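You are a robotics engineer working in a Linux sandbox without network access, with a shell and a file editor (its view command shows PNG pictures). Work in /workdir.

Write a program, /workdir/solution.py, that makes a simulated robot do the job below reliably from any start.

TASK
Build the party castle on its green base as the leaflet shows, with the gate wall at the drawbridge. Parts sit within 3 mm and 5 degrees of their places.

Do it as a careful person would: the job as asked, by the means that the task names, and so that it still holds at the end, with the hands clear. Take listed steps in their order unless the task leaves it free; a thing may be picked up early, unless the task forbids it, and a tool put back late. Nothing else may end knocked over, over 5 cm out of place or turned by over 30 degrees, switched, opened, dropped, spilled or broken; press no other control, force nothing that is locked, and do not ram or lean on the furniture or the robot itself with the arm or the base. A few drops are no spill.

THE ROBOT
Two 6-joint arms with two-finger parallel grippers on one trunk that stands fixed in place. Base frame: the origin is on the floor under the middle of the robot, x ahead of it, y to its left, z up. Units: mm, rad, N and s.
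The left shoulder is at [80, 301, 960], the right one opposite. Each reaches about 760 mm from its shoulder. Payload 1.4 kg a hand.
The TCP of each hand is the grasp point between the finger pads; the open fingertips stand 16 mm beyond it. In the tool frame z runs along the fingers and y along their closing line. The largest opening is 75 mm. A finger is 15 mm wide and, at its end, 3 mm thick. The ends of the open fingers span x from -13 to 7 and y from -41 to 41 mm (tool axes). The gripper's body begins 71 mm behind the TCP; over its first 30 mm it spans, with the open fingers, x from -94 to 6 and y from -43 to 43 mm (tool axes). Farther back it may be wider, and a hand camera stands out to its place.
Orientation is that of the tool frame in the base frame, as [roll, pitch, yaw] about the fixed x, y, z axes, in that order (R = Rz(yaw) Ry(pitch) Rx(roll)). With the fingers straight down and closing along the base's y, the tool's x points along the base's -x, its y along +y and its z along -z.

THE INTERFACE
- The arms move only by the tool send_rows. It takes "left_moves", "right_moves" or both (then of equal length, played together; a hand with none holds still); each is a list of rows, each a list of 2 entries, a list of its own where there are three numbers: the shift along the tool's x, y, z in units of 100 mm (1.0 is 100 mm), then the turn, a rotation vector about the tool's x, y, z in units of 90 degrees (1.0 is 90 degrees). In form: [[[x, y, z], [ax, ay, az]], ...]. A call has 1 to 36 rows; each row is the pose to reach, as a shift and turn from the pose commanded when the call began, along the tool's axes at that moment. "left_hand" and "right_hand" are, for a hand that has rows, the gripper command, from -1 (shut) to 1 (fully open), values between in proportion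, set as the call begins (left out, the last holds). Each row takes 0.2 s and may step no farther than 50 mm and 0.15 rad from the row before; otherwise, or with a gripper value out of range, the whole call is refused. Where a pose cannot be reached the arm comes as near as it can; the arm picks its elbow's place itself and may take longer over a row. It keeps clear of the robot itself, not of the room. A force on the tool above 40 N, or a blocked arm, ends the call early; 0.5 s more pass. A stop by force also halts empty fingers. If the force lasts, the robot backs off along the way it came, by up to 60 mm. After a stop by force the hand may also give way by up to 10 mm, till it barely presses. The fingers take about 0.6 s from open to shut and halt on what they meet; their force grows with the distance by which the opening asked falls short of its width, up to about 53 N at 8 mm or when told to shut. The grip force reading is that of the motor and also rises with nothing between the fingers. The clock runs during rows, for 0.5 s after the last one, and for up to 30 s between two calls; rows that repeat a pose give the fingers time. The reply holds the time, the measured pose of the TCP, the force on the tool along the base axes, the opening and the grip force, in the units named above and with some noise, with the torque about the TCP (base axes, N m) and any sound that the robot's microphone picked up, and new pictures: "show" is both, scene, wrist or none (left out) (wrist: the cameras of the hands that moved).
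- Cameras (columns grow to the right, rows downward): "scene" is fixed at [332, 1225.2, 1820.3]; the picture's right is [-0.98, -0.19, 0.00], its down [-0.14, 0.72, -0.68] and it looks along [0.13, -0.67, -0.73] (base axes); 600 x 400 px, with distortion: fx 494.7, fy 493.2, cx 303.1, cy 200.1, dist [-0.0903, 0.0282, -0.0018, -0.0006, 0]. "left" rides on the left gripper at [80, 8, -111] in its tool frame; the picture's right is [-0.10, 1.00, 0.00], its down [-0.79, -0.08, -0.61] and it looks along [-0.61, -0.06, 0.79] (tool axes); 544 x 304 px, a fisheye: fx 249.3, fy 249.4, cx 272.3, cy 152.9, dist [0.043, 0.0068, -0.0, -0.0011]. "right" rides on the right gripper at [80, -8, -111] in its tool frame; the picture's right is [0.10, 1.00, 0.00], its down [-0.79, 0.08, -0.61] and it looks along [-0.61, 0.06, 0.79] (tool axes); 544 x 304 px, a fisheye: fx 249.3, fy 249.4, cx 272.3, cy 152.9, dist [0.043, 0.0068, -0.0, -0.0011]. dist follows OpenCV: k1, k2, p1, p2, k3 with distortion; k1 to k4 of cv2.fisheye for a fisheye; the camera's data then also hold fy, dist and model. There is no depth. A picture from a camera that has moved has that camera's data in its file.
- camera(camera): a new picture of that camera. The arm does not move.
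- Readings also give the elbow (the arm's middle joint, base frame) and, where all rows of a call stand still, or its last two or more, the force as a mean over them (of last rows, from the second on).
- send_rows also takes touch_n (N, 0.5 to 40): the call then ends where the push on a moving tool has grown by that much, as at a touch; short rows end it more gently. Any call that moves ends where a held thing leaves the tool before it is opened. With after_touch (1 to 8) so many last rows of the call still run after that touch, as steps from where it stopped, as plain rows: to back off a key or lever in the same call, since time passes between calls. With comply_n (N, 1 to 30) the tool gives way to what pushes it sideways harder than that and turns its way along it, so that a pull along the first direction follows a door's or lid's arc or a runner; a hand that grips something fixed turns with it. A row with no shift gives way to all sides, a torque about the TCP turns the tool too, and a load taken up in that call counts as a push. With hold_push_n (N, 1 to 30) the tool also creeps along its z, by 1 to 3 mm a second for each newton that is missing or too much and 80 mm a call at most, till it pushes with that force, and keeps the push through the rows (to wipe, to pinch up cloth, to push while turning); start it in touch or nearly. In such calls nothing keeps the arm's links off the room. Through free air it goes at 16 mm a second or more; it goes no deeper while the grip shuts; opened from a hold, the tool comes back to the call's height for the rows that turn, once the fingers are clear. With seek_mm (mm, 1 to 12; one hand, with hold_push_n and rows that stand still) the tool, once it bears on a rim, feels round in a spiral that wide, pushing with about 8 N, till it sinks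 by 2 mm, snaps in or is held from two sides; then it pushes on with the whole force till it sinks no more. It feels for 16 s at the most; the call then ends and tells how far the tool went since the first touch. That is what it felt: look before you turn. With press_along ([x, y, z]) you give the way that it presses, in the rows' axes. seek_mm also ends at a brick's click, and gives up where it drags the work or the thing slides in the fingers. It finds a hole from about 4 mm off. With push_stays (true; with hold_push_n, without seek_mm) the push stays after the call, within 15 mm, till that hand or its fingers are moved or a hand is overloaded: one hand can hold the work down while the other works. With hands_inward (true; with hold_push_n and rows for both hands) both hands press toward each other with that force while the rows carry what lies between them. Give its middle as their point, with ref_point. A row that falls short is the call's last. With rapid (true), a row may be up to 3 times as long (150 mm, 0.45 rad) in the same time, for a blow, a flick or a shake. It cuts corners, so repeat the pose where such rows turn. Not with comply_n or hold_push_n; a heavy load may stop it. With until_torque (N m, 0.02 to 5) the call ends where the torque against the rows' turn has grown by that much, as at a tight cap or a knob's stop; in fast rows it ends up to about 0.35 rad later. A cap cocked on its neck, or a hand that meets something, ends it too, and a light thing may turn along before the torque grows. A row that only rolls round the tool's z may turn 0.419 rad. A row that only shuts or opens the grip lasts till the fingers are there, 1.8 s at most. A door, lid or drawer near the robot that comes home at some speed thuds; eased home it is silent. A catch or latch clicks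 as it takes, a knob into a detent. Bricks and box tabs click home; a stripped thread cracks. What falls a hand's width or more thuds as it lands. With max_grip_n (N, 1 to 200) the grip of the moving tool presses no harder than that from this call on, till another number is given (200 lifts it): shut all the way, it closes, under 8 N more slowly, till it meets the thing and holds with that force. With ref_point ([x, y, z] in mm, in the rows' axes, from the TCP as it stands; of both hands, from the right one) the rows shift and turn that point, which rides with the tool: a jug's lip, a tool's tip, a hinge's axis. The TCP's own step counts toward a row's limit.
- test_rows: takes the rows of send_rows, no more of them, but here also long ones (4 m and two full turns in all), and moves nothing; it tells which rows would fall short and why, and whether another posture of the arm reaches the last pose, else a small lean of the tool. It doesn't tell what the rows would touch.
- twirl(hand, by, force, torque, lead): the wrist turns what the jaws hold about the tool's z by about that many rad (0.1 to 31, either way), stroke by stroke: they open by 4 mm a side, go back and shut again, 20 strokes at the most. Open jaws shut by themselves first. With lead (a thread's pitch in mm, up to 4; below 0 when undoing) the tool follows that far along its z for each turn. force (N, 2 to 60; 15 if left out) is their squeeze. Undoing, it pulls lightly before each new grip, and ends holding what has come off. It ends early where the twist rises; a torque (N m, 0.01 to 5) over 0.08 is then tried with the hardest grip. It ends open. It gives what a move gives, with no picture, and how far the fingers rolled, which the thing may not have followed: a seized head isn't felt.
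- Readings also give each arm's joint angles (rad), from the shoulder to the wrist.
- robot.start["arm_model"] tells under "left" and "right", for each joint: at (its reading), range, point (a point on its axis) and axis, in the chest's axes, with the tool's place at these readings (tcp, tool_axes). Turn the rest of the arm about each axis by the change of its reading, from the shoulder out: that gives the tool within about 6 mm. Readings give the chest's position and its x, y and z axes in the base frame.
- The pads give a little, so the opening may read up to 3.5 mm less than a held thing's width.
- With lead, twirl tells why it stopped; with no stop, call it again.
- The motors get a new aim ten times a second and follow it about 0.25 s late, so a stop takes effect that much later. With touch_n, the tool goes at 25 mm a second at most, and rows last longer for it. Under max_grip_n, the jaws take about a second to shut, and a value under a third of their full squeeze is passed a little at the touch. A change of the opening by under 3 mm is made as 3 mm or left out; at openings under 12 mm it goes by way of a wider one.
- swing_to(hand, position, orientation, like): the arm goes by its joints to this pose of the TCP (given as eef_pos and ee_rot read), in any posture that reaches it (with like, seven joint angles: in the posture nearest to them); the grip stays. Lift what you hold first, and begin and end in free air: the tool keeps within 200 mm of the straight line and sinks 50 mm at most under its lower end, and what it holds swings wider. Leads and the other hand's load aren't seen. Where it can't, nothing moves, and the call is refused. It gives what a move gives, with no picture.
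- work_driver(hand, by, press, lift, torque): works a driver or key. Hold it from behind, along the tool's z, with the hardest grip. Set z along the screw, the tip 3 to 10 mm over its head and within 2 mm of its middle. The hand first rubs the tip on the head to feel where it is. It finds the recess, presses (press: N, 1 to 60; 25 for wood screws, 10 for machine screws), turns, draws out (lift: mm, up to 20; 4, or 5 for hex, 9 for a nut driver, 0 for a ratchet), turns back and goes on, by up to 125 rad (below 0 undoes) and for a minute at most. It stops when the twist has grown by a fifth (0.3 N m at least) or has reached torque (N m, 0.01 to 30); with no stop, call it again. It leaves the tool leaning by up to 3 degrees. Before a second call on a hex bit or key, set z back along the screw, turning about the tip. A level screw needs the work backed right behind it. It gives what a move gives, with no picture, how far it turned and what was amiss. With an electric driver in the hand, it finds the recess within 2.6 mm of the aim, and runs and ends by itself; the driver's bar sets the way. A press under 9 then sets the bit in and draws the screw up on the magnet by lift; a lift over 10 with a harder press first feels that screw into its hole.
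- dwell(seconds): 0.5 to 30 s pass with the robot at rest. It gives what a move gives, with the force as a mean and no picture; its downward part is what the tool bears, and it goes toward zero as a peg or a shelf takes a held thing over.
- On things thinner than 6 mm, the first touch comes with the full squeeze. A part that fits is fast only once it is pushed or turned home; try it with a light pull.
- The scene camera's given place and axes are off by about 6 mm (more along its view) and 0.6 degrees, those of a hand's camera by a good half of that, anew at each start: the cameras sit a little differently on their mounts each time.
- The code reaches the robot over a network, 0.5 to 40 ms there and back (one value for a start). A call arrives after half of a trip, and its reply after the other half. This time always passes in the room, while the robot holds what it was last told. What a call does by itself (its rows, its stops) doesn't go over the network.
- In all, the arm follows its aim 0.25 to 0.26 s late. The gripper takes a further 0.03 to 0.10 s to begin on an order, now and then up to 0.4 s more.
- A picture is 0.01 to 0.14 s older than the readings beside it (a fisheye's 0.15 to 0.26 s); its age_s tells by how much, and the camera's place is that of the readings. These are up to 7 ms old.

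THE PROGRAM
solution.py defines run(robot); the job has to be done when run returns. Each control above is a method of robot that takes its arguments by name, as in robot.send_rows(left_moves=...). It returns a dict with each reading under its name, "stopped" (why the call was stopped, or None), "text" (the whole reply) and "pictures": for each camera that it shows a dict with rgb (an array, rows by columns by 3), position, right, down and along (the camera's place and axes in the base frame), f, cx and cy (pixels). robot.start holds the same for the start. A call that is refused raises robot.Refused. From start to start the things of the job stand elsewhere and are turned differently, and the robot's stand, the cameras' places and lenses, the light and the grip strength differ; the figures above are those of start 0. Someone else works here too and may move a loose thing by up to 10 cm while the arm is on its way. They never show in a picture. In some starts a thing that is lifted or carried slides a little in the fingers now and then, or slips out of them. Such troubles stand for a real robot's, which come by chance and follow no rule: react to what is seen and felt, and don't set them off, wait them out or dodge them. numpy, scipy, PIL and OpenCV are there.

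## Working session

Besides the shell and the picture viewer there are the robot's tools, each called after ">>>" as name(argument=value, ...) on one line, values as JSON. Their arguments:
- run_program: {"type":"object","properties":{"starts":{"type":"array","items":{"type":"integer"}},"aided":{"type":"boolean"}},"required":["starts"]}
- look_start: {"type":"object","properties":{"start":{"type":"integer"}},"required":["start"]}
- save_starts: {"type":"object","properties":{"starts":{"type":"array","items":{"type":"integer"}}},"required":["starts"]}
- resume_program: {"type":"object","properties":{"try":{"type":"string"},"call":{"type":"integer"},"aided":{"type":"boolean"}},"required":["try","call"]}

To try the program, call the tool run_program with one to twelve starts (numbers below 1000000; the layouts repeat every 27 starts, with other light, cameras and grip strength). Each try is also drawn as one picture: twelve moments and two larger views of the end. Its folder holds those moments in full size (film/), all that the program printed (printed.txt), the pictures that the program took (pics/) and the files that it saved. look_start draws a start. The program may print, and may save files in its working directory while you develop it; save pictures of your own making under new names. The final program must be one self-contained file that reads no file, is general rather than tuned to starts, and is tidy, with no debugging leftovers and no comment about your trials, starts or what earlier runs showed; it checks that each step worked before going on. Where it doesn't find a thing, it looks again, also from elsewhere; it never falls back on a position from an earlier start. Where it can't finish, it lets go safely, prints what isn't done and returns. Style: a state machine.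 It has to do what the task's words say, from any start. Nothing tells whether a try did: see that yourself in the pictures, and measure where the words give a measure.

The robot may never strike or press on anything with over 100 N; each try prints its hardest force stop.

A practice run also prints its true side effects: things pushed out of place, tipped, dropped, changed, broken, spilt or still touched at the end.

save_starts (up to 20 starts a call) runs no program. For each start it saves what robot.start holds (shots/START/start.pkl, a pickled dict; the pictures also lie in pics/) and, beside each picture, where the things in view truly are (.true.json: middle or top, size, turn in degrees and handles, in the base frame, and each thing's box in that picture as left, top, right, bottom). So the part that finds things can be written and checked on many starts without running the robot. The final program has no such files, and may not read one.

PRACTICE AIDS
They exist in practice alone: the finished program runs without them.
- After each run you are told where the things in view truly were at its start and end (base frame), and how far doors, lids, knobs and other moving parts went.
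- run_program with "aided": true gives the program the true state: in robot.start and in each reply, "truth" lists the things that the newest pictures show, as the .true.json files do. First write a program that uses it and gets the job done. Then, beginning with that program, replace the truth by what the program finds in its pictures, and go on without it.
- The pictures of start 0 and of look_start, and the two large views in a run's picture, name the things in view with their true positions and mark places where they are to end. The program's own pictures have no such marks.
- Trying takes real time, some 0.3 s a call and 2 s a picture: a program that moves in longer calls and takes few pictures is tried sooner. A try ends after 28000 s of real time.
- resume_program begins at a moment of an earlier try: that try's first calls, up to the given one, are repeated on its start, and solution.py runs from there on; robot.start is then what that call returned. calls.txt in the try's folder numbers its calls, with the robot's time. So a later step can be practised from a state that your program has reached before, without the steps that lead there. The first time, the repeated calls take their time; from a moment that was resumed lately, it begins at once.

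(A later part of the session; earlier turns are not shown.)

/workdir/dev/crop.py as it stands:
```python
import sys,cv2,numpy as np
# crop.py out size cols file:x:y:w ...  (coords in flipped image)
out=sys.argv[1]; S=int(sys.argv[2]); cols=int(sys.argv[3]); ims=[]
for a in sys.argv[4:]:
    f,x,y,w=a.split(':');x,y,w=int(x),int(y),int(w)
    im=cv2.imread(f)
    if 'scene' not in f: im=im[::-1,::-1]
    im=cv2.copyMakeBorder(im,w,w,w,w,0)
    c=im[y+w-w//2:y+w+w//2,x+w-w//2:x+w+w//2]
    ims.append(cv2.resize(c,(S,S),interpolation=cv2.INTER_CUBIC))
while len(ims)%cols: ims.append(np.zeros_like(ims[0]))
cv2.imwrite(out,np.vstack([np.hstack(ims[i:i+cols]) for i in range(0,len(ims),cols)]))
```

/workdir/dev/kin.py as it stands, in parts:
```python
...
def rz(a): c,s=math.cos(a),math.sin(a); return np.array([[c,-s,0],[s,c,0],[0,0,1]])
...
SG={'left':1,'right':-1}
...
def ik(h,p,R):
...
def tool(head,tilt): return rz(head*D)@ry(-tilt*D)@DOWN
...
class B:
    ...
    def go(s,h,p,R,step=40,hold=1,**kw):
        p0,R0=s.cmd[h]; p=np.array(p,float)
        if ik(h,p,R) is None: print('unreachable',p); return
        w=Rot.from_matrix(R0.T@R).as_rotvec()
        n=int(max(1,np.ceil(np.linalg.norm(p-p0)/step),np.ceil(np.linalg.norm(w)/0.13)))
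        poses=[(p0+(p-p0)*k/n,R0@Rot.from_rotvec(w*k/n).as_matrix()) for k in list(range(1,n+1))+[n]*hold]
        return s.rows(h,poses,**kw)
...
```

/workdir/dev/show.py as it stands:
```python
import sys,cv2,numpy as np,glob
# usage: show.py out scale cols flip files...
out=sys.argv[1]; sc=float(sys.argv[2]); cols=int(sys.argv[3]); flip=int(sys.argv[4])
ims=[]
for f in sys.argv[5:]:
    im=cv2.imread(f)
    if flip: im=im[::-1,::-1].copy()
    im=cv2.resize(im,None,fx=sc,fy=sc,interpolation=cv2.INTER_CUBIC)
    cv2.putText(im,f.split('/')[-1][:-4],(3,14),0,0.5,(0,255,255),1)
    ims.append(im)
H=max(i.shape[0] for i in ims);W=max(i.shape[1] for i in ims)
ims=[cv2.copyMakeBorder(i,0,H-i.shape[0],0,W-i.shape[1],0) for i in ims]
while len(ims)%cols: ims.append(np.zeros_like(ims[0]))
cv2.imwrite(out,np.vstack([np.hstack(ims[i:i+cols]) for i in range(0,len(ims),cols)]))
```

```bash
cd /workdir; ls runs/003_start0/pics runs/004_start0/pics runs/006_start0/pics runs/007_start0/pics | grep png | tr '\n' ' '; P=runs/005_start0/pics; python3 dev/show.py viz/a.png 1 3 1 $P/001_left.png $P/005_left.png $P/009_left.png $P/013_left.png $P/017_left.png $P/021_left.png $P/025_left.png $P/028_left.png $P/031_right.png $P/035_right.png $P/039_right.png $P/043_right.png
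```

```text
000_left.png 000_right.png 000_scene.png 001_left.png 002_left.png 003_left.png 004_left.png 006_left.png 007_left.png 008_left.png 010_left.png 012_right.png 014_right.png 015_right.png 000_left.png 000_right.png 000_scene.png 079_left.png 000_left.png 000_right.png 000_scene.png 002_left.png 003_left.png 004_left.png 006_left.png 007_left.png 008_left.png 009_left.png 010_left.png 012_left.png 013_left.png 014_left.png 015_left.png 016_left.png 018_left.png 019_left.png 020_left.png 021_left.png 022_left.png 024_left.png 025_left.png 026_left.png 027_left.png 028_left.png 030_left.png 031_left.png 032_left.png 033_left.png 034_left.png 036_left.png 037_left.png 038_left.png 039_left.png 040_left.png 042_left.png 043_left.png 044_left.png 045_left.png 046_left.png 048_left.png 049_left.png 050_left.png 051_left.png 052_left.png 054_left.png 055_left.png 056_left.png 057_left.png 058_left.png 060_left.png 061_left.png 062_left.png 063_left.png 064_left.png 066_left.png 067_left.png 068_left.png 069_left.png 070_left.png 072_left.png 073_left.png 074_left.png 075_left.png 076_left.png 078_left.png 079_left.png 080_left.png 081_left.png 082_left.png 084_left.png 085_left.png 086_left.png 087_left.png 088_left.png 090_left.png 091_left.png 092_left.png 093_left.png 094_left.png 096_left.png 097_left.png 098_left.png 099_left.png 100_left.png 102_left.png 103_left.png 104_left.png 105_left.png 106_left.png 108_left.png 109_left.png 110_left.png 111_left.png 112_left.png 114_left.png 115_left.png 116_left.png 117_left.png 000_left.png 000_right.png 000_scene.png 
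```

View /workdir/viz/a.png

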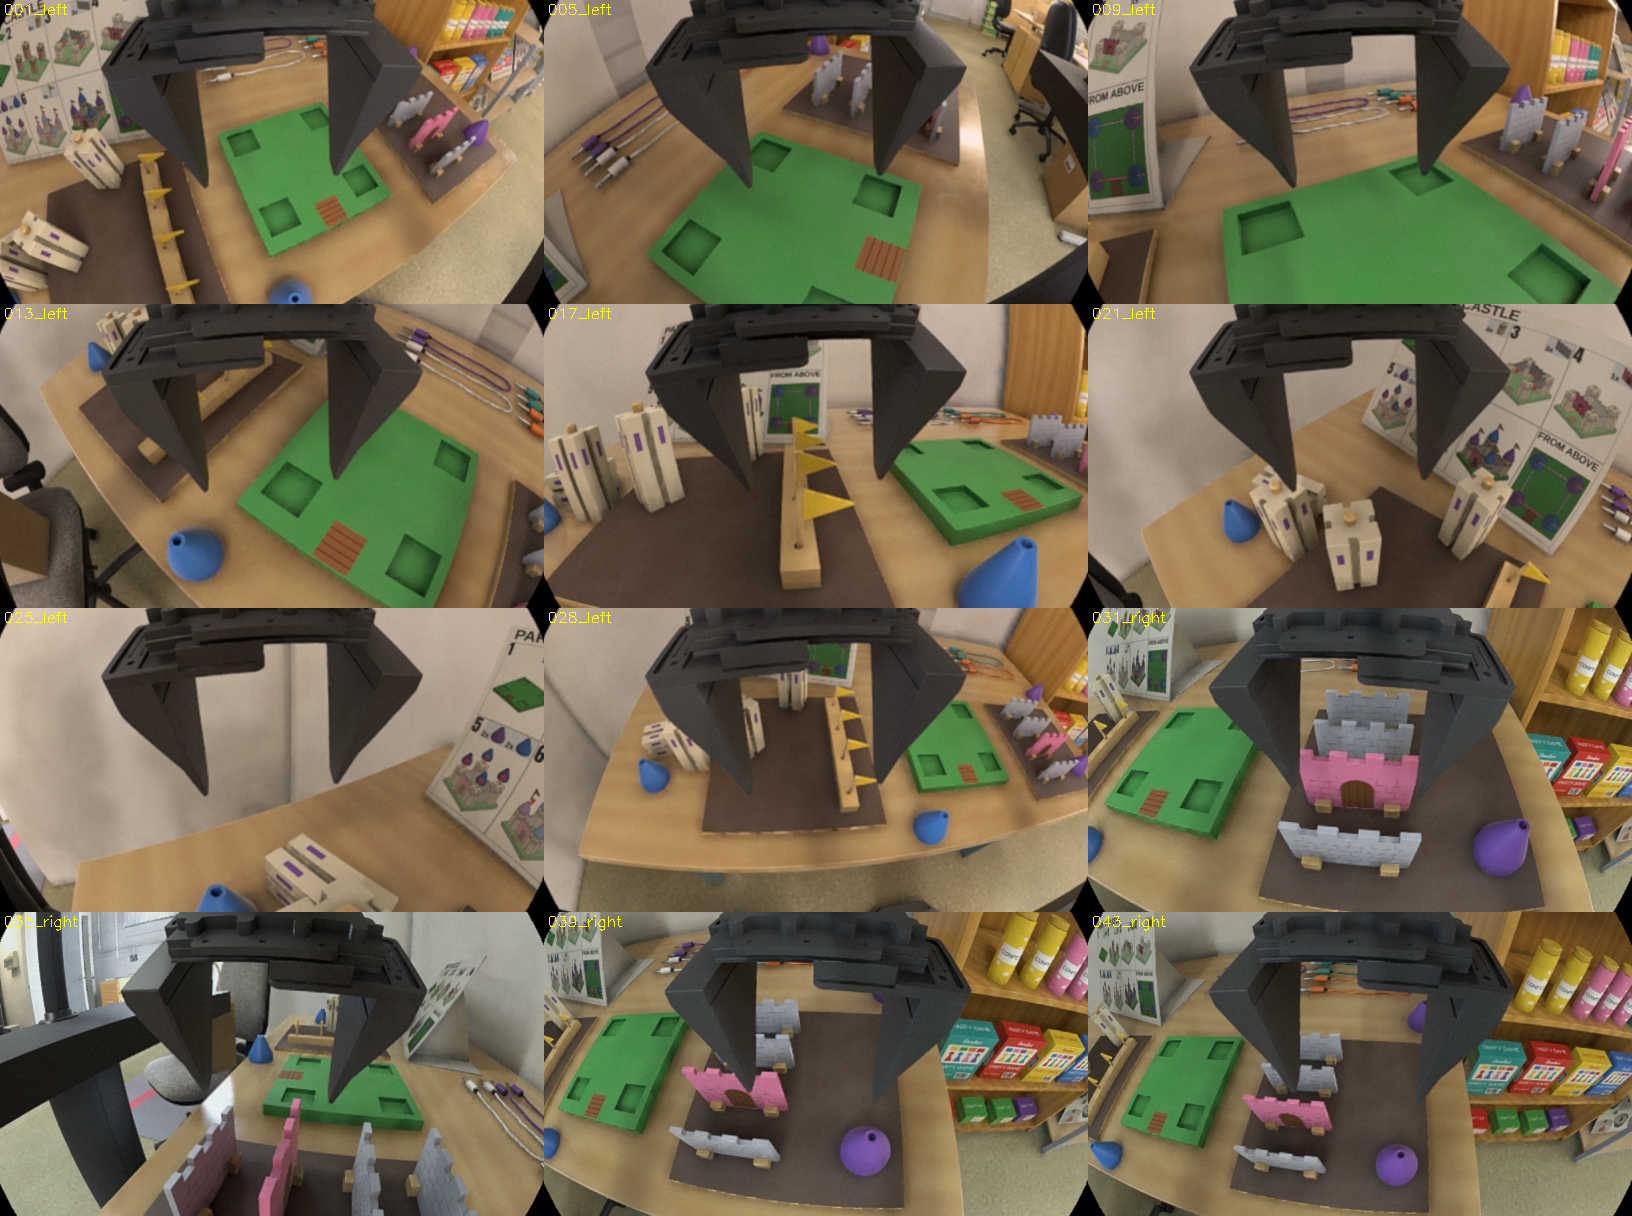

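```bash
cd /workdir; P=runs/003_start0/pics; python3 dev/show.py viz/a.png 1 3 1 $P/001_left.png $P/002_left.png $P/003_left.png $P/004_left.png $P/006_left.png $P/007_left.png $P/008_left.png $P/010_left.png $P/012_right.png $P/014_right.png $P/015_right.png; P=runs/008_start3/pics; python3 dev/show.py viz/b.png 1 3 1 $P/002_left.png $P/005_left.png $P/006_left.png $P/012_right.png $P/014_right.png $P/017_right.png $P/021_right.png $P/025_right.png $P/029_right.png
```

```text
(no output)
```

View /workdir/viz/b.png

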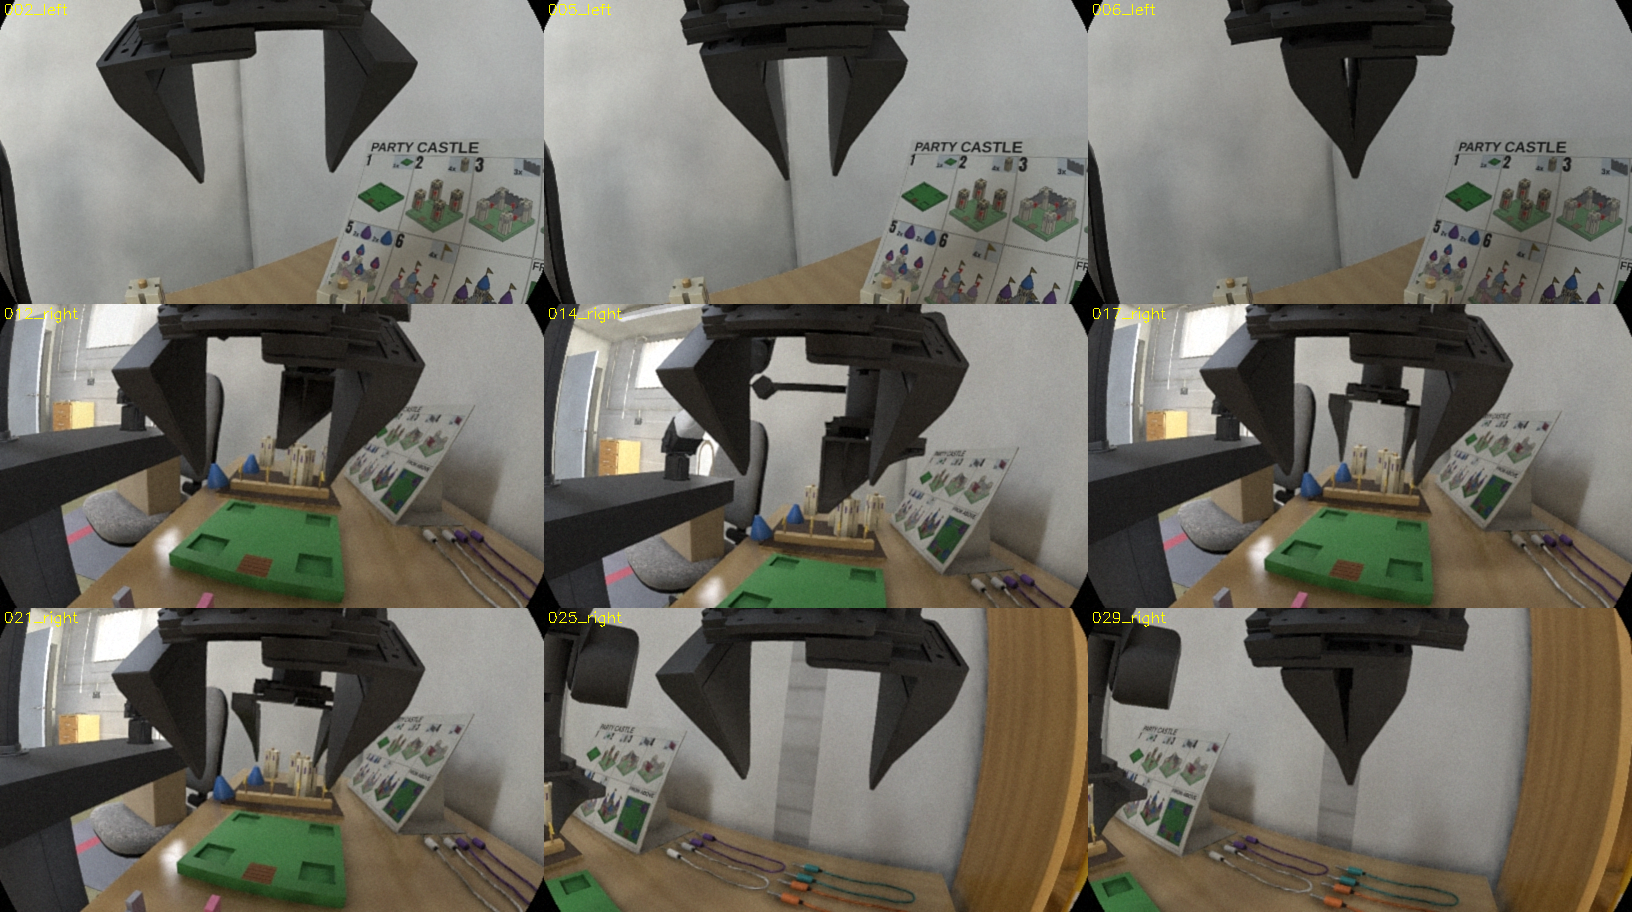

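```bash
cd /workdir; cat dev/v4.py; sed -n '/^def run/,$p' runs/006_start0/solution.py; sed -n '/^def run/,$p' runs/007_start0/solution.py; cat runs/005_start0/pics/001_left.json; python3 - <<'E'
import pickle
L=pickle.load(open('runs/005_start0/log.pkl','rb'))
r=L[1]
print({k:v for k,v in r.items() if k not in('pictures','cmd','text')})
print({k:v for k,v in r['pictures']['left'].items() if k!='rgb'})
E
```

```text
from v2 import *
import sys
V=views(sys.argv[1]);Rb=rz(-90*D);pb=np.array([500,100,748.]);h='left'
G=np.array([70,-65,75,22.6,18,-108.5,-69])
ref=None;rows=[]
for v in V:
    if ref is not None:
        v.R=dR@v.R0; v.p=v.p0+dp
    res=fit_base(v,Rb,pb,G,ranges=(25,15,8,4,2,2) if ref is None else (10,4,2,2))
    pm,Rm=pose(v.reply,h)
    if ref is None:
        ref=v;dR=v.R@v.R0.T;dp=v.p-v.p0;cp=Rm.T@(v.p0-pm);cR=Rm.T@v.R0
    Rr=v.R0@cR.T; qr=ik(h,pm,Rr)
    Rt=v.R@cR.T;pt=v.p-Rt@cp
    # error as seen at the TCP: where the point of the base near the tool appears
    if v is ref: e0=(pt-pm,Rt@Rr.T);qr0=qr
    w=np.degrees(Rot.from_matrix(Rt@Rr.T@e0[1].T).as_rotvec())
    Rh=rz(-25*D)
    j=v.reply.get('j',0)
    print(j,'cmd %6.1f'%((ik(h,*v.reply['cmd'][h])-qr0)[j]*1000),'read',np.round((qr-qr0)*1000).astype(int),'tcp',np.round((pt-pm-e0[0])@Rh,1),'rot mrad',np.round(w@Rh*17.45).astype(int))
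def run(robot):
    b=B(robot)
    h='left'
    p,R=np.array([470,100,860.]),tool(-25,10)
    b.go(h,[400,200,960],tool(-20,0))
    b.go(h,p,R,hold=3,show='wrist')
    q0=ik(h,p,R)
    for j,amp in enumerate([30,50,40,40,40,40]):
        for k in [1,2,3,4,3,2,1,0,-1,-2,-3,-4,-3,-2,-1,0]:
            q=q0.copy();q[j]+=amp*k/4000
            b.rows(h,[fk(h,q)]*3,show='wrist'); b.last['j']=j
    pickle.dump(b.log,open('log.pkl','wb'))
def run(robot):
    b=B(robot)
    h='left'
    p,R=np.array([520,150,900.]),tool(-18,30)
    b.go(h,[400,200,960],tool(-20,0))
    b.go(h,p,R,hold=3)
    q0=ik(h,p,R)
    def send(dqs,tag):
        b.rows(h,[fk(h,q0+np.array(d)/1000) for d in dqs]); b.last['tag']=tag; b.last['q0']=q0
    one=np.array([1,1,-1,1,1,1.])
    for k in list(range(0,60,3))+list(range(60,-60,-3))+list(range(-60,1,3)): send([one*k],'ramp')
    rng=np.random.default_rng(0)
    amp=np.array([10,32,26,20,14,15.])
    for i in range(25):
        c=rng.uniform(-10,10,6)
        send([c+amp*one*(1.6-1.6*k/20)*(-1)**k for k in range(21)],'dither')
    for i in range(25):
        c=rng.uniform(-10,10,6)
        send([c+one*k for k in (-30,-60,-80,-80,-60,-40,-20,0)],'appr')
    for i in range(25):
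        c=rng.uniform(-10,10,6)
        send([c+one*k for k in (-30,-60,-80,-80,-60,-50,-40,-32,-24,-18,-12,-8,-4,0)],'slow')
    for i in range(25):
        c=rng.uniform(-10,10,6)
        send([c+amp*one*(1.8-1.4*k/16)*(-1)**(k//2) for k in range(16)]+[c],'dither2')
    pickle.dump(b.log,open('log.pkl','wb'))
{"position": [324.7, 236.1, 1069.4], "right": [0.418, 0.9084, 0.0028], "down": [0.7152, -0.3309, 0.6157], "along": [0.5603, -0.2553, -0.788], "f": 249.3, "cx": 272.3, "cy": 152.9, "fy": 249.4, "dist": [0.043, 0.0068, -0.0, -0.0011], "model": "fisheye", "age_s": 0.22}{'stopped': None, 'clock': 4.1, 'left_eef_pos': [479.2, 100.6, 935.5], 'left_ee_rot': [-3.131, 0.187, 2.78], 'left_contact_force': [-10.0, 4.7, -2.8], 'left_mean force': [-9.05, 4.87, -2.72], 'left_torque': [-0.06, -0.01, -0.1], 'left_grip_width': 74.9, 'left_finger_force': 0.0, 'left_joint angles': [0.438, 0.824, 0.0, 0.829, 1.304, 1.576, 0.077], 'left_elbow': [253.1, 209.1, 1139.9], 'right_eef_pos': [315.8, -348.1, 944.4], 'right_ee_rot': [-3.135, -0.019, 3.131], 'right_contact_force': [0.9, -0.2, 0.2], 'right_mean force': [0.0, 0.11, 0.09], 'right_torque': [-0.03, -0.02, -0.02], 'right_grip_width': 74.9, 'right_finger_force': 0.2, 'right_joint angles': [-0.154, 0.148, 0.0, 1.813, 1.201, 1.581, -0.143], 'right_elbow': [117.9, -308.8, 1221.0], "left joints allow a turn about the tool's z of": [2.094, -1.92], 'chest position': [0.1, -0.4, 959.9], 'chest axes': [[1.0, 0.0, 0.0], [0.0, 1.0, 0.0], [0.0, 0.0, 1.0]], 'truth': [{'name': 'castle base', 'centre': [500.0, 100.0, 739.0], 'size': [210.0, 220.0, 18.0], 'yaw': -90.0, 'tilt': 0, 'foot_top_z': [730.0, 748.0]}, {'name': 'castle tower', 'centre': [474.0, 573.0, 785.0], 'size': [44.0, 44.0, 110.0], 'yaw': 91.0, 'tilt': 0, 'foot_top_z': [730.0, 840.0]},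 {'name': 'castle wall', 'centre': [511.0, -155.0, 770.0], 'size': [106.0, 6.0, 62.0], 'yaw': -90.0, 'tilt': 0, 'foot_top_z': [739.0, 801.0]}, {'name': 'tower roof', 'centre': [436.0, 648.0, 757.0], 'size': [54.0, 54.0, 54.0], 'yaw': 170.0, 'tilt': 0, 'foot_top_z': [730.0, 784.0]}, {'name': 'castle flag', 'centre': [387.0, 313.0, 769.0], 'size': [37.0, 5.0, 62.0], 'yaw': -90.0, 'tilt': 3, 'foot_top_z': [737.0, 801.0]}, {'name': 'castle tower', 'centre': [490.0, 486.0, 794.0], 'size': [44.0, 44.0, 110.0], 'yaw': 140.0, 'tilt': 0, 'foot_top_z': [739.0, 849.0]}, {'name': 'castle wall', 'centre': [387.0, -155.0, 770.0], 'size': [106.0, 6.0, 62.0], 'yaw': -90.0, 'tilt': 0, 'foot_top_z': [739.0, 801.0]}, {'name': 'tower roof', 'centre': [402.0, -300.0, 766.0], 'size': [54.0, 54.0, 54.0], 'yaw': -147.0, 'tilt': 0, 'foot_top_z': [739.0, 793.0]}, {'name': 'castle flag', 'centre': [449.0, 313.0, 769.0], 'size': [37.0, 5.0, 62.0], 'yaw': -90.0, 'tilt': 3, 'foot_top_z': [737.0, 801.0]}, {'name': 'castle tower', 'centre': [513.0, 633.0, 752.0], 'size': [44.0, 44.0, 110.0], 'yaw': 13.0, 'tilt': 90, 'foot_top_z': [730.0, 774.0]}, {'name': 'castle wall', 'centre': [573.0, -155.0, 770.0], 'size': [106.0, 6.0, 62.0], 'yaw': -90.0, 'tilt': 0, 'foot_top_z': [739.0, 801.0]}, {'name': 'tower roof', 'centre': [680.0, -348.0, 757.0], 'size': [54.0, 54.0, 54.0], 'yaw': -140.0, 'tilt': 0, 'foot_top_z': [730.0, 784.0]}, {'name': 'castle flag', 'centre': [511.0, 313.0, 769.0], 'size': [37.0, 5.0, 62.0], 'yaw': -90.0, 'tilt': 3, 'foot_top_z': [737.0, 801.0]}, {'name': 'castle tower', 'centre': [604.0, 404.0, 794.0], 'size': [44.0, 44.0, 110.0], 'yaw': -18.0, 'tilt': 0, 'foot_top_z': [739.0, 849.0]}, {'name': 'gate wall', 'centre': [449.0, -155.0, 778.0], 'size': [106.0, 6.0, 78.0], 'yaw': -90.0, 'tilt':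 0, 'foot_top_z': [739.0, 817.0]}, {'name': 'tower roof', 'centre': [327.0, 205.0, 757.0], 'size': [54.0, 54.0, 54.0], 'yaw': -148.0, 'tilt': 0, 'foot_top_z': [730.0, 784.0]}], 'hand': 'left'}
{'position': array([ 388.2,  145.3, 1028.4]), 'right': array([0.443 , 0.8964, 0.0084]), 'down': array([ 0.5918, -0.2994,  0.7484]), 'along': array([ 0.6734, -0.3266, -0.6631]), 'f': 249.3, 'cx': 272.3, 'cy': 152.9, 'fy': 249.4, 'dist': array([ 0.043 ,  0.0068, -0.    , -0.0011]), 'model': 'fisheye', 'age_s': 0.233}
```

```bash
cd /workdir; python3 dev/v4.py 006_start0 | awk 'NR<=12 || (NR>17 && NR<=29) || (NR>33&&NR<=45) || (NR>49&&NR<=61) || (NR>65&&NR<=77)|| (NR>81&&NR<=93)'
```

```text
0 cmd    3.1 read [0 0 0 0 0 0] tcp [0. 0. 0.] rot mrad [0 0 0]
0 cmd   10.6 read [ 3 -1  2 -3  0  0] tcp [ 0.5  0.5 -0.2] rot mrad [0 0 1]
0 cmd   18.1 read [11 -1  0 -4  0  0] tcp [ 0.4  0.5 -0.4] rot mrad [2 1 1]
0 cmd   25.6 read [19 -1  1 -5  0  2] tcp [ 0.6  0.6 -0.5] rot mrad [1 1 1]
0 cmd   33.1 read [ 28   0 -12  -4   0   2] tcp [ 0.4  0.8 -0.6] rot mrad [3 1 1]
0 cmd   25.6 read [ 25   0 -12  -6   0   2] tcp [ 0.3 -0.2 -0.5] rot mrad [2 1 0]
0 cmd   18.1 read [ 22  -1 -11  -6  -1   2] tcp [ 0.5 -1.8 -0.4] rot mrad [ 3  0 -4]
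0 cmd   10.6 read [ 19  -1 -10 -11   0   2] tcp [ 0.5 -2.2 -0.8] rot mrad [ 1  0 -5]
0 cmd    3.1 read [ 12  -1  -9 -11   0   2] tcp [ 0.6 -2.3 -0.5] rot mrad [ 2 -1 -5]
0 cmd   -4.4 read [  0  -1  -9 -12  -1   1] tcp [ 0.4 -2.4 -0.4] rot mrad [ 1 -1 -4]
0 cmd  -11.9 read [ -5  -1  -9 -11   1   1] tcp [ 0.5 -2.6 -0.4] rot mrad [ 0 -1 -5]
0 cmd  -19.4 read [-15   0  -9 -12   0   1] tcp [ 0.3 -2.6 -0.2] rot mrad [ 1 -1 -4]
1 cmd   23.2 read [ -4   0  -7 -13  -1   2] tcp [ 0.6  0.5 -0. ] rot mrad [ 1 -1  2]
1 cmd   35.7 read [ -3   7  -8 -11   0   3] tcp [0.5 0.7 0.1] rot mrad [ 1 -1  2]
1 cmd   48.2 read [ -2  17   3 -18   0   4] tcp [0.5 1.  0.9] rot mrad [ 1 -3  2]
1 cmd   60.7 read [ -2  29   4 -19  -1   3] tcp [0.4 0.7 0.4] rot mrad [ 1 -2  3]
1 cmd   48.2 read [ -2  28   5 -19   0   3] tcp [0.6 0.7 0.2] rot mrad [-1 -1  2]
1 cmd   35.7 read [ -2  28   5 -18   0   2] tcp [0.6 0.5 0. ] rot mrad [-1 -1  3]
1 cmd   23.2 read [ -2  27   3 -17   0   3] tcp [ 0.5  0.5 -0.6] rot mrad [-1  0  3]
1 cmd   10.7 read [ -2  27   2 -17   0   3] tcp [ 0.2  0.4 -0.9] rot mrad [-1  1  2]
1 cmd   -1.8 read [ -1  26   1 -15   1   4] tcp [ 0.3  0.6 -1.6] rot mrad [-2  1  2]
1 cmd  -14.3 read [ -1  14  -3 -13   1   3] tcp [-0.2  0.4 -1.8] rot mrad [-1  1  1]
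1 cmd  -26.8 read [ -2  -1   0 -15   1   3] tcp [ 0.2  0.  -1.9] rot mrad [0 2 1]
1 cmd  -39.3 read [ -2 -11  -1 -14   1   3] tcp [ 0.1  0.2 -1.9] rot mrad [0 2 0]
2 cmd   -1.3 read [ -1  -9   2 -17  -1   3] tcp [ 0.5  0.4 -0.2] rot mrad [ 1 -1  1]
2 cmd    8.7 read [  0  -8   5 -16  -1   3] tcp [ 0.4  0.5 -0.2] rot mrad [ 1 -2  2]
2 cmd   18.7 read [  0  -8  22 -16  -1   3] tcp [0.5 0.5 0.2] rot mrad [ 0 -1  2]
2 cmd   28.7 read [  0  -9  27 -16  -1   3] tcp [0.9 0.5 0.1] rot mrad [ 1 -1  2]
2 cmd   18.7 read [  0  -9  27 -17  -1   3] tcp [0.9 0.4 0.2] rot mrad [ 1 -2  2]
2 cmd    8.7 read [  1  -8  22 -13   0   4] tcp [ 0.6  0.5 -0.5] rot mrad [-1 -1  2]
2 cmd   -1.3 read [ -1  -8  15 -13   0   2] tcp [ 0.5  0.  -0.2] rot mrad [ 0 -1  2]
2 cmd  -11.3 read [  0  -8   1 -13   1   3] tcp [ 0.4  0.2 -0.1] rot mrad [ 0 -1  1]
2 cmd  -21.3 read [  0  -8   0 -12   1   3] tcp [ 0.4  0.1 -0.2] rot mrad [ 0 -1  1]
2 cmd  -31.3 read [  1  -9  -1 -13   0   4] tcp [ 0.6  0.3 -0.7] rot mrad [1 0 1]
2 cmd  -41.3 read [  0  -9 -30 -13   1   3] tcp [ 0.3  0.4 -0.8] rot mrad [ 2 -1  1]
2 cmd  -51.3 read [  1  -9 -30 -13   1   4] tcp [ 0.4  0.4 -0.8] rot mrad [1 0 0]
3 cmd   -1.9 read [  1  -7  -2 -14   1   3] tcp [ 0.7  0.3 -0.3] rot mrad [ 0 -1  1]
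3 cmd    8.1 read [ 1 -8  0 -4  0  3] tcp [ 0.8  0.1 -0.3] rot mrad [ 1 -2  2]
3 cmd   18.1 read [ 1 -7 -2 14 -1  3] tcp [ 0.7  0.3 -0.3] rot mrad [ 1 -1  2]
3 cmd   28.1 read [ 2 -7 -2 23  0  3] tcp [0.7 0.3 0. ] rot mrad [-1 -2  3]
3 cmd   18.1 read [ 1 -7 -2 22 -1  3] tcp [0.6 0.1 0.1] rot mrad [ 1 -1  3]
3 cmd    8.1 read [ 1 -6 -2 22  0  3] tcp [ 0.5 -0.   0.3] rot mrad [0 0 2]
3 cmd   -1.9 read [ 2 -7 -2  9 -1  3] tcp [0.5 0.3 0.1] rot mrad [1 0 2]
3 cmd  -11.9 read [ 1 -7 -2 -4  0  3] tcp [ 0.4  0.2 -0.1] rot mrad [1 0 1]
3 cmd  -21.9 read [  1  -6  -3 -18   0   3] tcp [-0.1  0.2 -0.4] rot mrad [1 1 1]
3 cmd  -31.9 read [  2  -6  -3 -19   0   3] tcp [ 0.2  0.1 -0.4] rot mrad [2 0 1]
3 cmd  -41.9 read [  1  -6  -3 -27   0   3] tcp [ 0.3 -0.2 -0.6] rot mrad [1 0 0]
3 cmd  -51.9 read [  1  -6  -2 -35   0   3] tcp [ 0.2 -0.1 -0.4] rot mrad [2 0 0]
4 cmd   10.0 read [  2  -6  -3 -21   2   3] tcp [ 0.6 -0.1 -0.6] rot mrad [ 0 -1  1]
4 cmd   20.0 read [  2  -6  -3 -20  13   4] tcp [ 0.6 -0.3 -0.6] rot mrad [-1 -1  0]
4 cmd   30.0 read [  1  -6  -2 -21  13   4] tcp [ 0.5 -0.8 -0.5] rot mrad [-1 -1 -1]
4 cmd   40.0 read [  2  -5  -4 -19  28   5] tcp [ 0.4 -0.3 -0.7] rot mrad [-2 -1  0]
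4 cmd   30.0 read [  3  -5  -4 -20  27   4] tcp [ 0.2  0.2 -0.8] rot mrad [ 0 -1  1]
4 cmd   20.0 read [  2  -6  -2 -16  26   3] tcp [ 0.6  0.1 -0.5] rot mrad [ 2 -1  1]
4 cmd   10.0 read [  1  -6  -2 -16  20   4] tcp [ 0.4 -0.2 -0.6] rot mrad [3 0 0]
4 cmd   -0.0 read [  3  -5  -4 -15  15   5] tcp [ 0.2  0.5 -0.6] rot mrad [ 3 -1  1]
4 cmd  -10.0 read [  1  -4  -4 -13   3   4] tcp [ 0.2  0.4 -0.5] rot mrad [4 0 0]
4 cmd  -20.0 read [  2  -4  -4 -14  -6   4] tcp [ 0.3  0.5 -0.3] rot mrad [5 0 1]
4 cmd  -30.0 read [  2  -5  -3 -14 -16   4] tcp [ 0.5  0.8 -0.6] rot mrad [6 0 1]
4 cmd  -40.0 read [  3  -5  -3 -15 -24   4] tcp [ 0.3  0.7 -0.4] rot mrad [ 5 -1  1]
5 cmd   18.2 read [  3  -4  -3 -14  -8  10] tcp [ 0.5 -0.2 -0.3] rot mrad [-2 -1 -2]
5 cmd   28.2 read [  2  -5  -2 -14  -9  16] tcp [ 0.7 -0.4 -0.4] rot mrad [ 0 -1 -1]
5 cmd   38.2 read [  3  -5  -3 -14  -8  23] tcp [ 0.4 -0.2 -0.5] rot mrad [-1  0 -1]
5 cmd   48.2 read [  2  -4  -3 -14  -8  38] tcp [ 0.6 -0.7 -0.3] rot mrad [ 0 -1 -2]
5 cmd   38.2 read [  2  -3  -4 -14  -8  37] tcp [ 0.3 -0.3 -0.4] rot mrad [ 0 -1  0]
5 cmd   28.2 read [  3  -4  -3 -14  -7  36] tcp [ 0.4 -0.3 -0.2] rot mrad [-1 -2  2]
5 cmd   18.2 read [  3  -3  -3 -14  -7  30] tcp [ 0.5 -0.3 -0.2] rot mrad [-1 -1  2]
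5 cmd    8.2 read [  3  -3  -3 -14  -7  24] tcp [ 0.3 -0.1 -0.3] rot mrad [-1 -1  2]
5 cmd   -1.8 read [  3  -3  -5 -13  -8   8] tcp [ 0.4 -0.3 -0.3] rot mrad [ 0 -1  4]
5 cmd  -11.8 read [  4  -3  -4 -14  -7   1] tcp [ 0.3 -0.1 -0.3] rot mrad [-1 -1  2]
5 cmd  -21.8 read [  4  -4  -4 -14  -7  -5] tcp [ 0.4 -0.2 -0.5] rot mrad [-1 -1  3]
5 cmd  -31.8 read [  3  -5  -2 -15  -7 -22] tcp [ 0.7 -0.3 -0.5] rot mrad [-1 -1  3]
```

```bash
cd /workdir; cat dev/kin.py - > solution.py <<'E'

def run(robot):
    b=B(robot)
    def see(h,t,head,d,tilt=30,off=20,up=50):
        R=tool(head,tilt); a=(tilt+38-off)*D
        ray=rz(head*D)@[math.sin(a),0,-math.cos(a)]
        p=np.array(t,float)-ray*d-R@[80,8*SG[h],-111]
        if ik(h,p,R) is None or ik(h,p+[0,0,up],R) is None: print('no',t,head); return
        b.go(h,b.cmd[h][0]*[1,1,0]+[0,0,max(930,b.cmd[h][0][2])] if ik(h,b.cmd[h][0]*[1,1,0]+[0,0,930],b.cmd[h][1]) is not None else b.cmd[h][0]+[0,0,up],b.cmd[h][1],hold=0,**{h+'_hand':-1})
        b.go(h,p+[0,0,max(up,900-p[2])] if ik(h,p+[0,0,max(up,900-p[2])],R) is not None else p+[0,0,up],R,hold=0)
        b.go(h,p+[0,0,8],R,hold=4,show='wrist')
    L,Rr='left','right'
    for hd in (5,37,60): see(L,(456,602,825),hd,85)
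    see(L,(456,602,835),37,110,tilt=10,off=25)
    see(L,(456,602,785),20,130,tilt=45,off=15)
    see(L,(387,270,775),0,150); see(L,(387,270,775),-35,125); see(L,(387,270,775),-10,140,tilt=45,off=15); see(L,(420,275,765),-75,140,tilt=10)
    see(L,(450,120,748),-25,120); see(L,(420,60,748),-40,130,tilt=10); see(L,(450,120,748),-40,120,tilt=45,off=15)
    b.go(L,[300,330,980],tool(0,10))
    for hd in (-20,-60): see(Rr,(420,-346,775),hd,95)
    see(Rr,(420,-346,775),-30,130,tilt=0,off=28); see(Rr,(420,-346,765),-40,110,tilt=50,off=10)
    see(Rr,(399,-209,780),0,170,off=22); see(Rr,(461,-214,790),0,170,off=22); see(Rr,(399,-209,770),60,170,tilt=10,off=25);see(Rr,(430,-209,770),95,170,tilt=0,off=28)
    see(Rr,(430,-209,780),110,200,tilt=0,off=20)
    pickle.dump(b.log,open('log.pkl','wb'))
E
```

```text
(no output)
```

>>> run_program(starts=[7])

```text
start 7: the program ran to its end; ended at 100 s after 61 calls; force stops 0; side effects: none; picture: runs/009_start7/film.png
truly, at the start (base frame, mm): castle base middle [489.0, 43.0, 739.0], turned -130.0 degrees; castle tower middle [569.0, 388.0, 794.0], turned -88.0 degrees; castle wall middle [522.0, -220.0, 770.0], turned -95.0 degrees; tower roof middle [590.0, 589.0, 757.0], turned -94.0 degrees; castle flag middle [387.0, 263.0, 769.0], turned -90.0 degrees; castle tower middle [485.0, 365.0, 794.0], turned -94.0 degrees; castle wall middle [399.0, -209.0, 770.0], turned -95.0 degrees; tower roof middle [420.0, -346.0, 766.0], turned -95.0 degrees; castle flag middle [449.0, 263.0, 769.0], turned -90.0 degrees; castle tower middle [456.0, 602.0, 785.0], turned 8.0 degrees; castle wall middle [584.0, -225.0, 770.0], turned -95.0 degrees; tower roof middle [530.0, -389.0, 766.0], turned -68.0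 degrees; castle flag middle [511.0, 263.0, 769.0], turned -90.0 degrees; castle tower middle [678.0, 523.0, 785.0], turned -163.0 degrees; gate wall middle [461.0, -214.0, 778.0], turned -95.0 degrees; tower roof middle [325.0, 339.0, 763.0], turned -145.0 degrees
truly, at the end (base frame, mm): castle base middle [489.0, 43.0, 739.0], turned -130.0 degrees; castle tower middle [569.0, 388.0, 794.0], turned -88.0 degrees; castle wall middle [522.0, -220.0, 770.0], turned -95.0 degrees; tower roof middle [590.0, 589.0, 757.0], turned -94.0 degrees; castle tower middle [485.0, 365.0, 794.0], turned -94.0 degrees; castle wall middle [399.0, -209.0, 770.0], turned -95.0 degrees; tower roof middle [420.0, -346.0, 766.0], turned -95.0 degrees; castle tower middle [456.0, 600.0, 785.0], turned 6.0 degrees; castle wall middle [584.0, -225.0, 770.0], turned -95.0 degrees; tower roof middle [530.0, -389.0, 766.0], turned -68.0 degrees; castle flag middle [511.0, 263.0, 769.0], turned -90.0 degrees; castle tower middle [678.0, 523.0, 785.0], turned -163.0 degrees; gate wall middle [461.0, -214.0, 778.0], turned -95.0 degrees; tower roof middle [325.0, 339.0, 763.0], turned -145.0 degrees; castle flag middle [573.0, 263.0, 769.0], turned -90.0 degrees; wall board middle [487.0, -272.0, 741.0], turned -95.0 degrees
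no (456, 602, 835) 37
```

```bash
cd /workdir; P=runs/009_start7/pics; ls $P | grep png | tr '\n' ' '; F=$(ls $P/*.png | grep -v 000_); python3 dev/show.py viz/a.png 1 3 1 $(echo "$F" | head -12); python3 dev/show.py viz/b.png 1 3 1 $(echo "$F" | tail -n +13)
```

```text
000_left.png 000_right.png 000_scene.png 003_left.png 007_left.png 011_left.png 015_left.png 019_left.png 022_left.png 026_left.png 030_left.png 034_left.png 038_left.png 042_left.png 047_right.png 051_right.png 055_right.png 059_right.png 063_right.png 066_right.png 070_right.png 074_right.png 078_right.png 
```

View /workdir/viz/a.png

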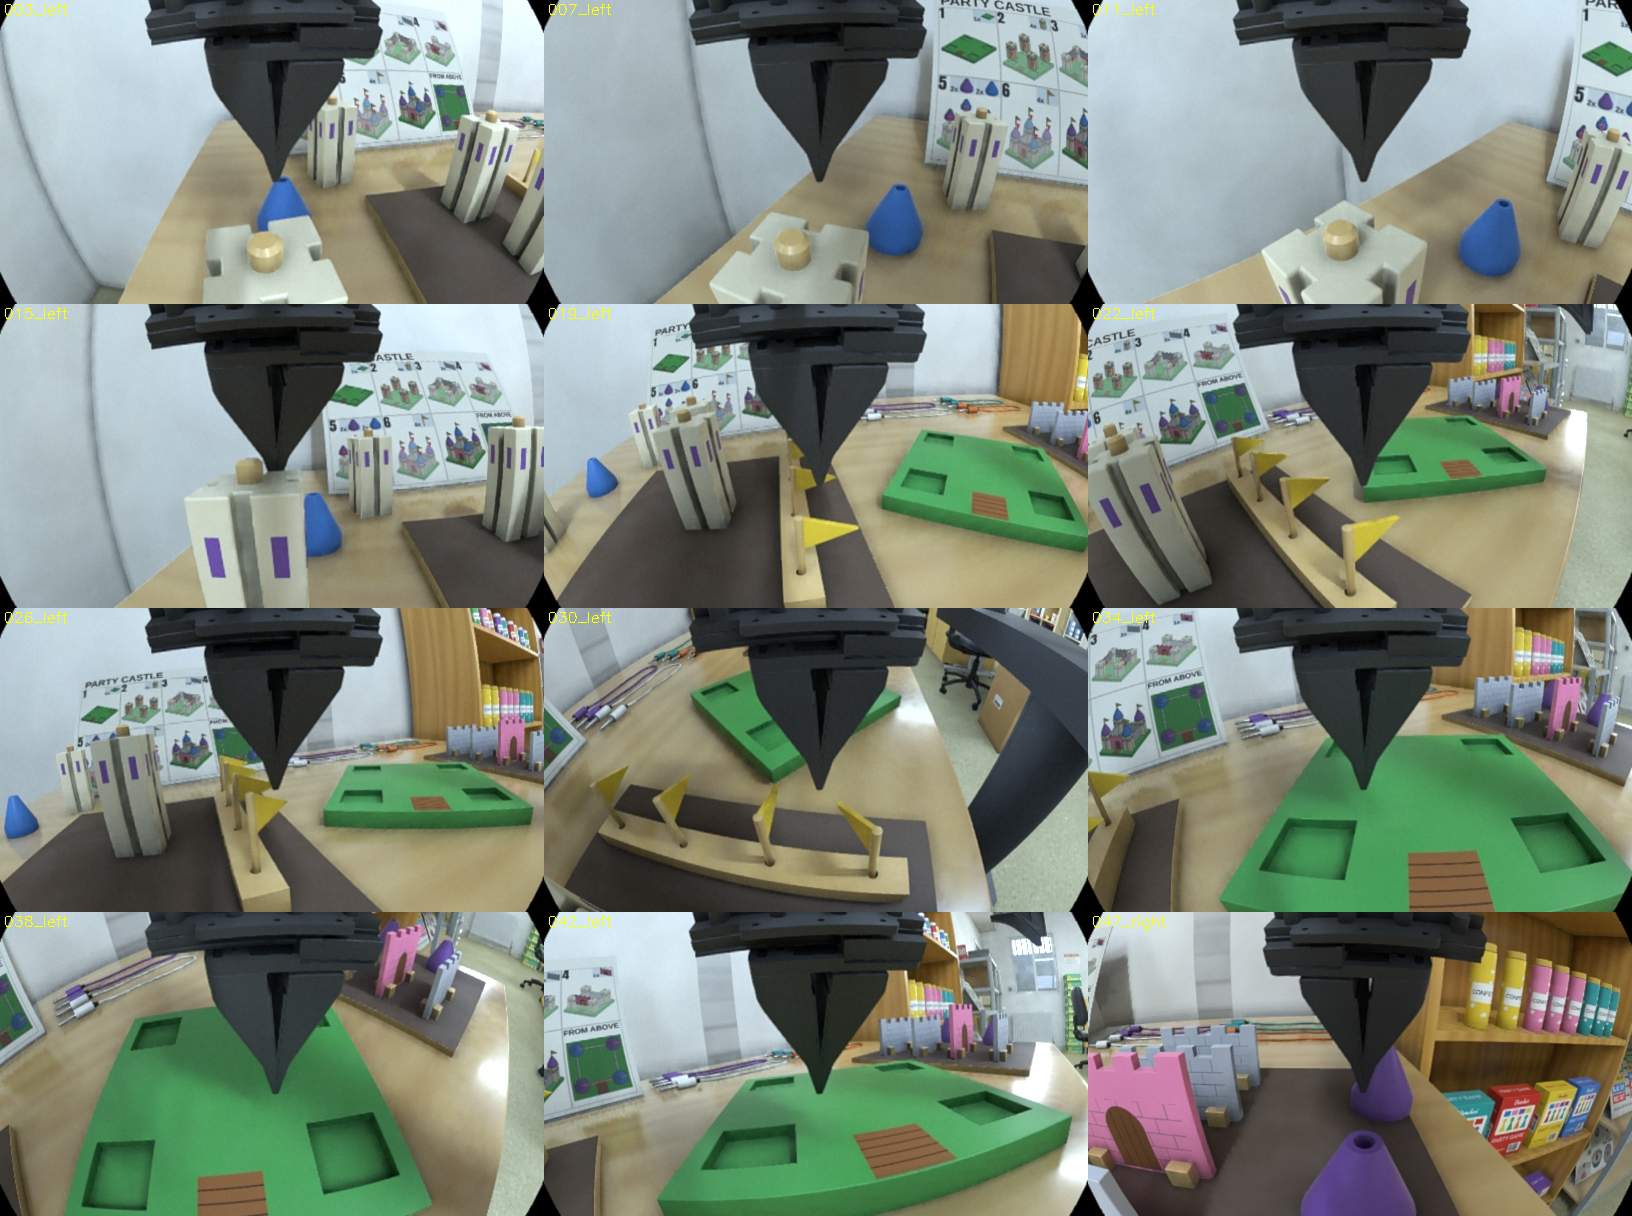

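View /workdir/viz/b.png

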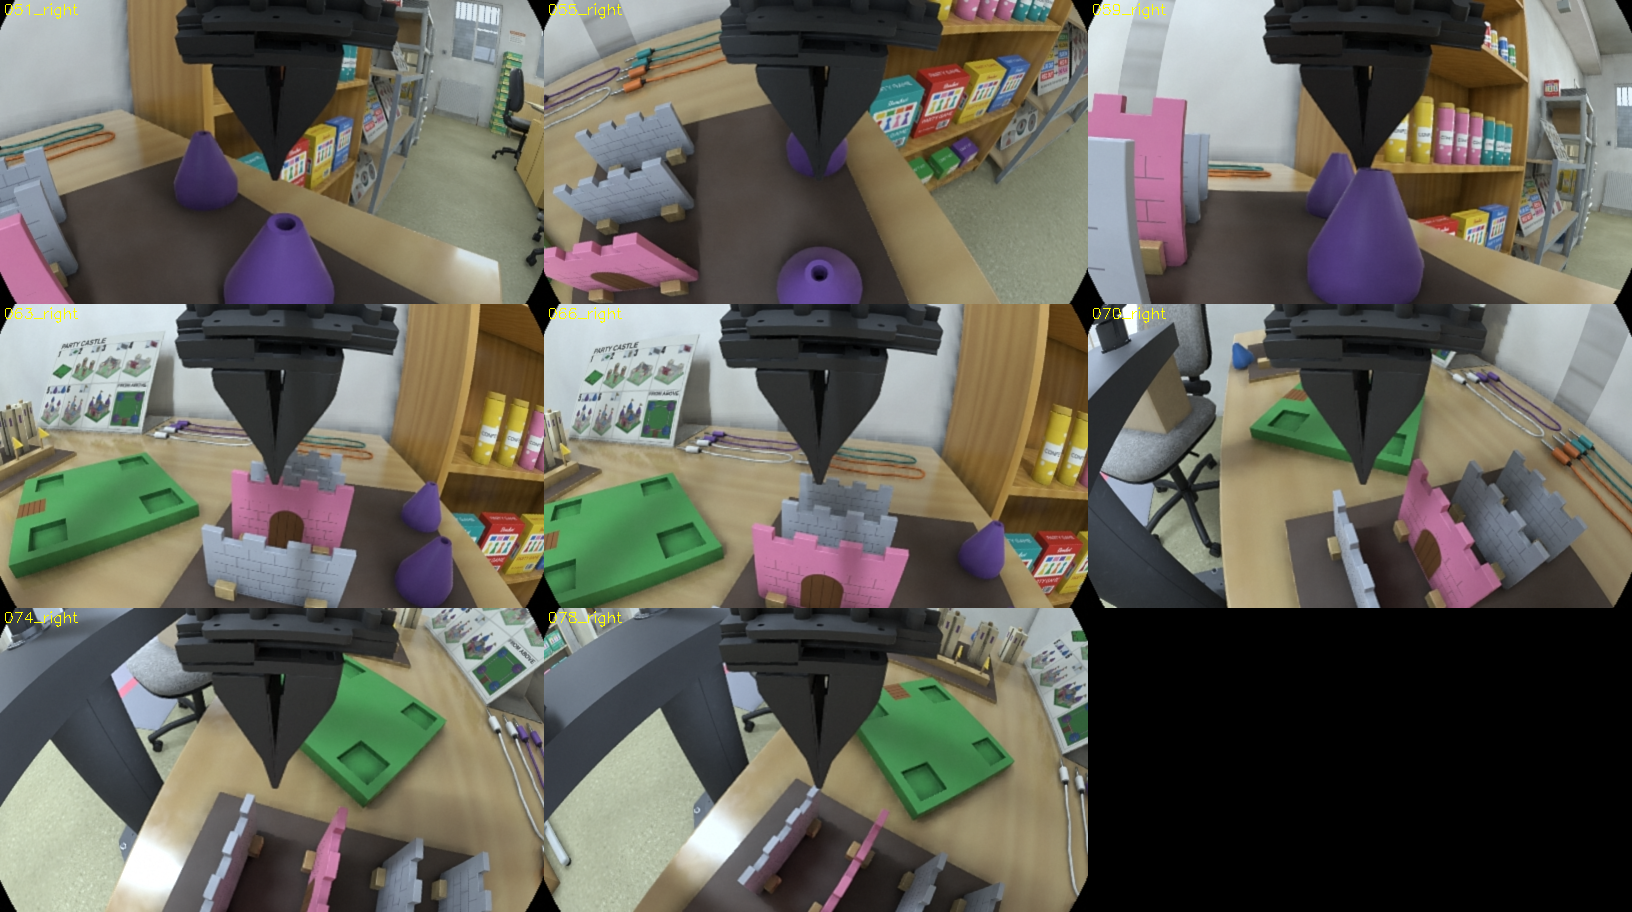

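```bash
cd /workdir; P=runs/009_start7/pics; python3 dev/crop.py viz/a.png 520 3 $P/003_left.png:270:240:130 $P/011_left.png:255:240:130 $P/015_left.png:245:215:150 $P/019_left.png:275:245:100 $P/030_left.png:315:230:100 $P/051_right.png:280:245:110
```

```text
(no output)
```

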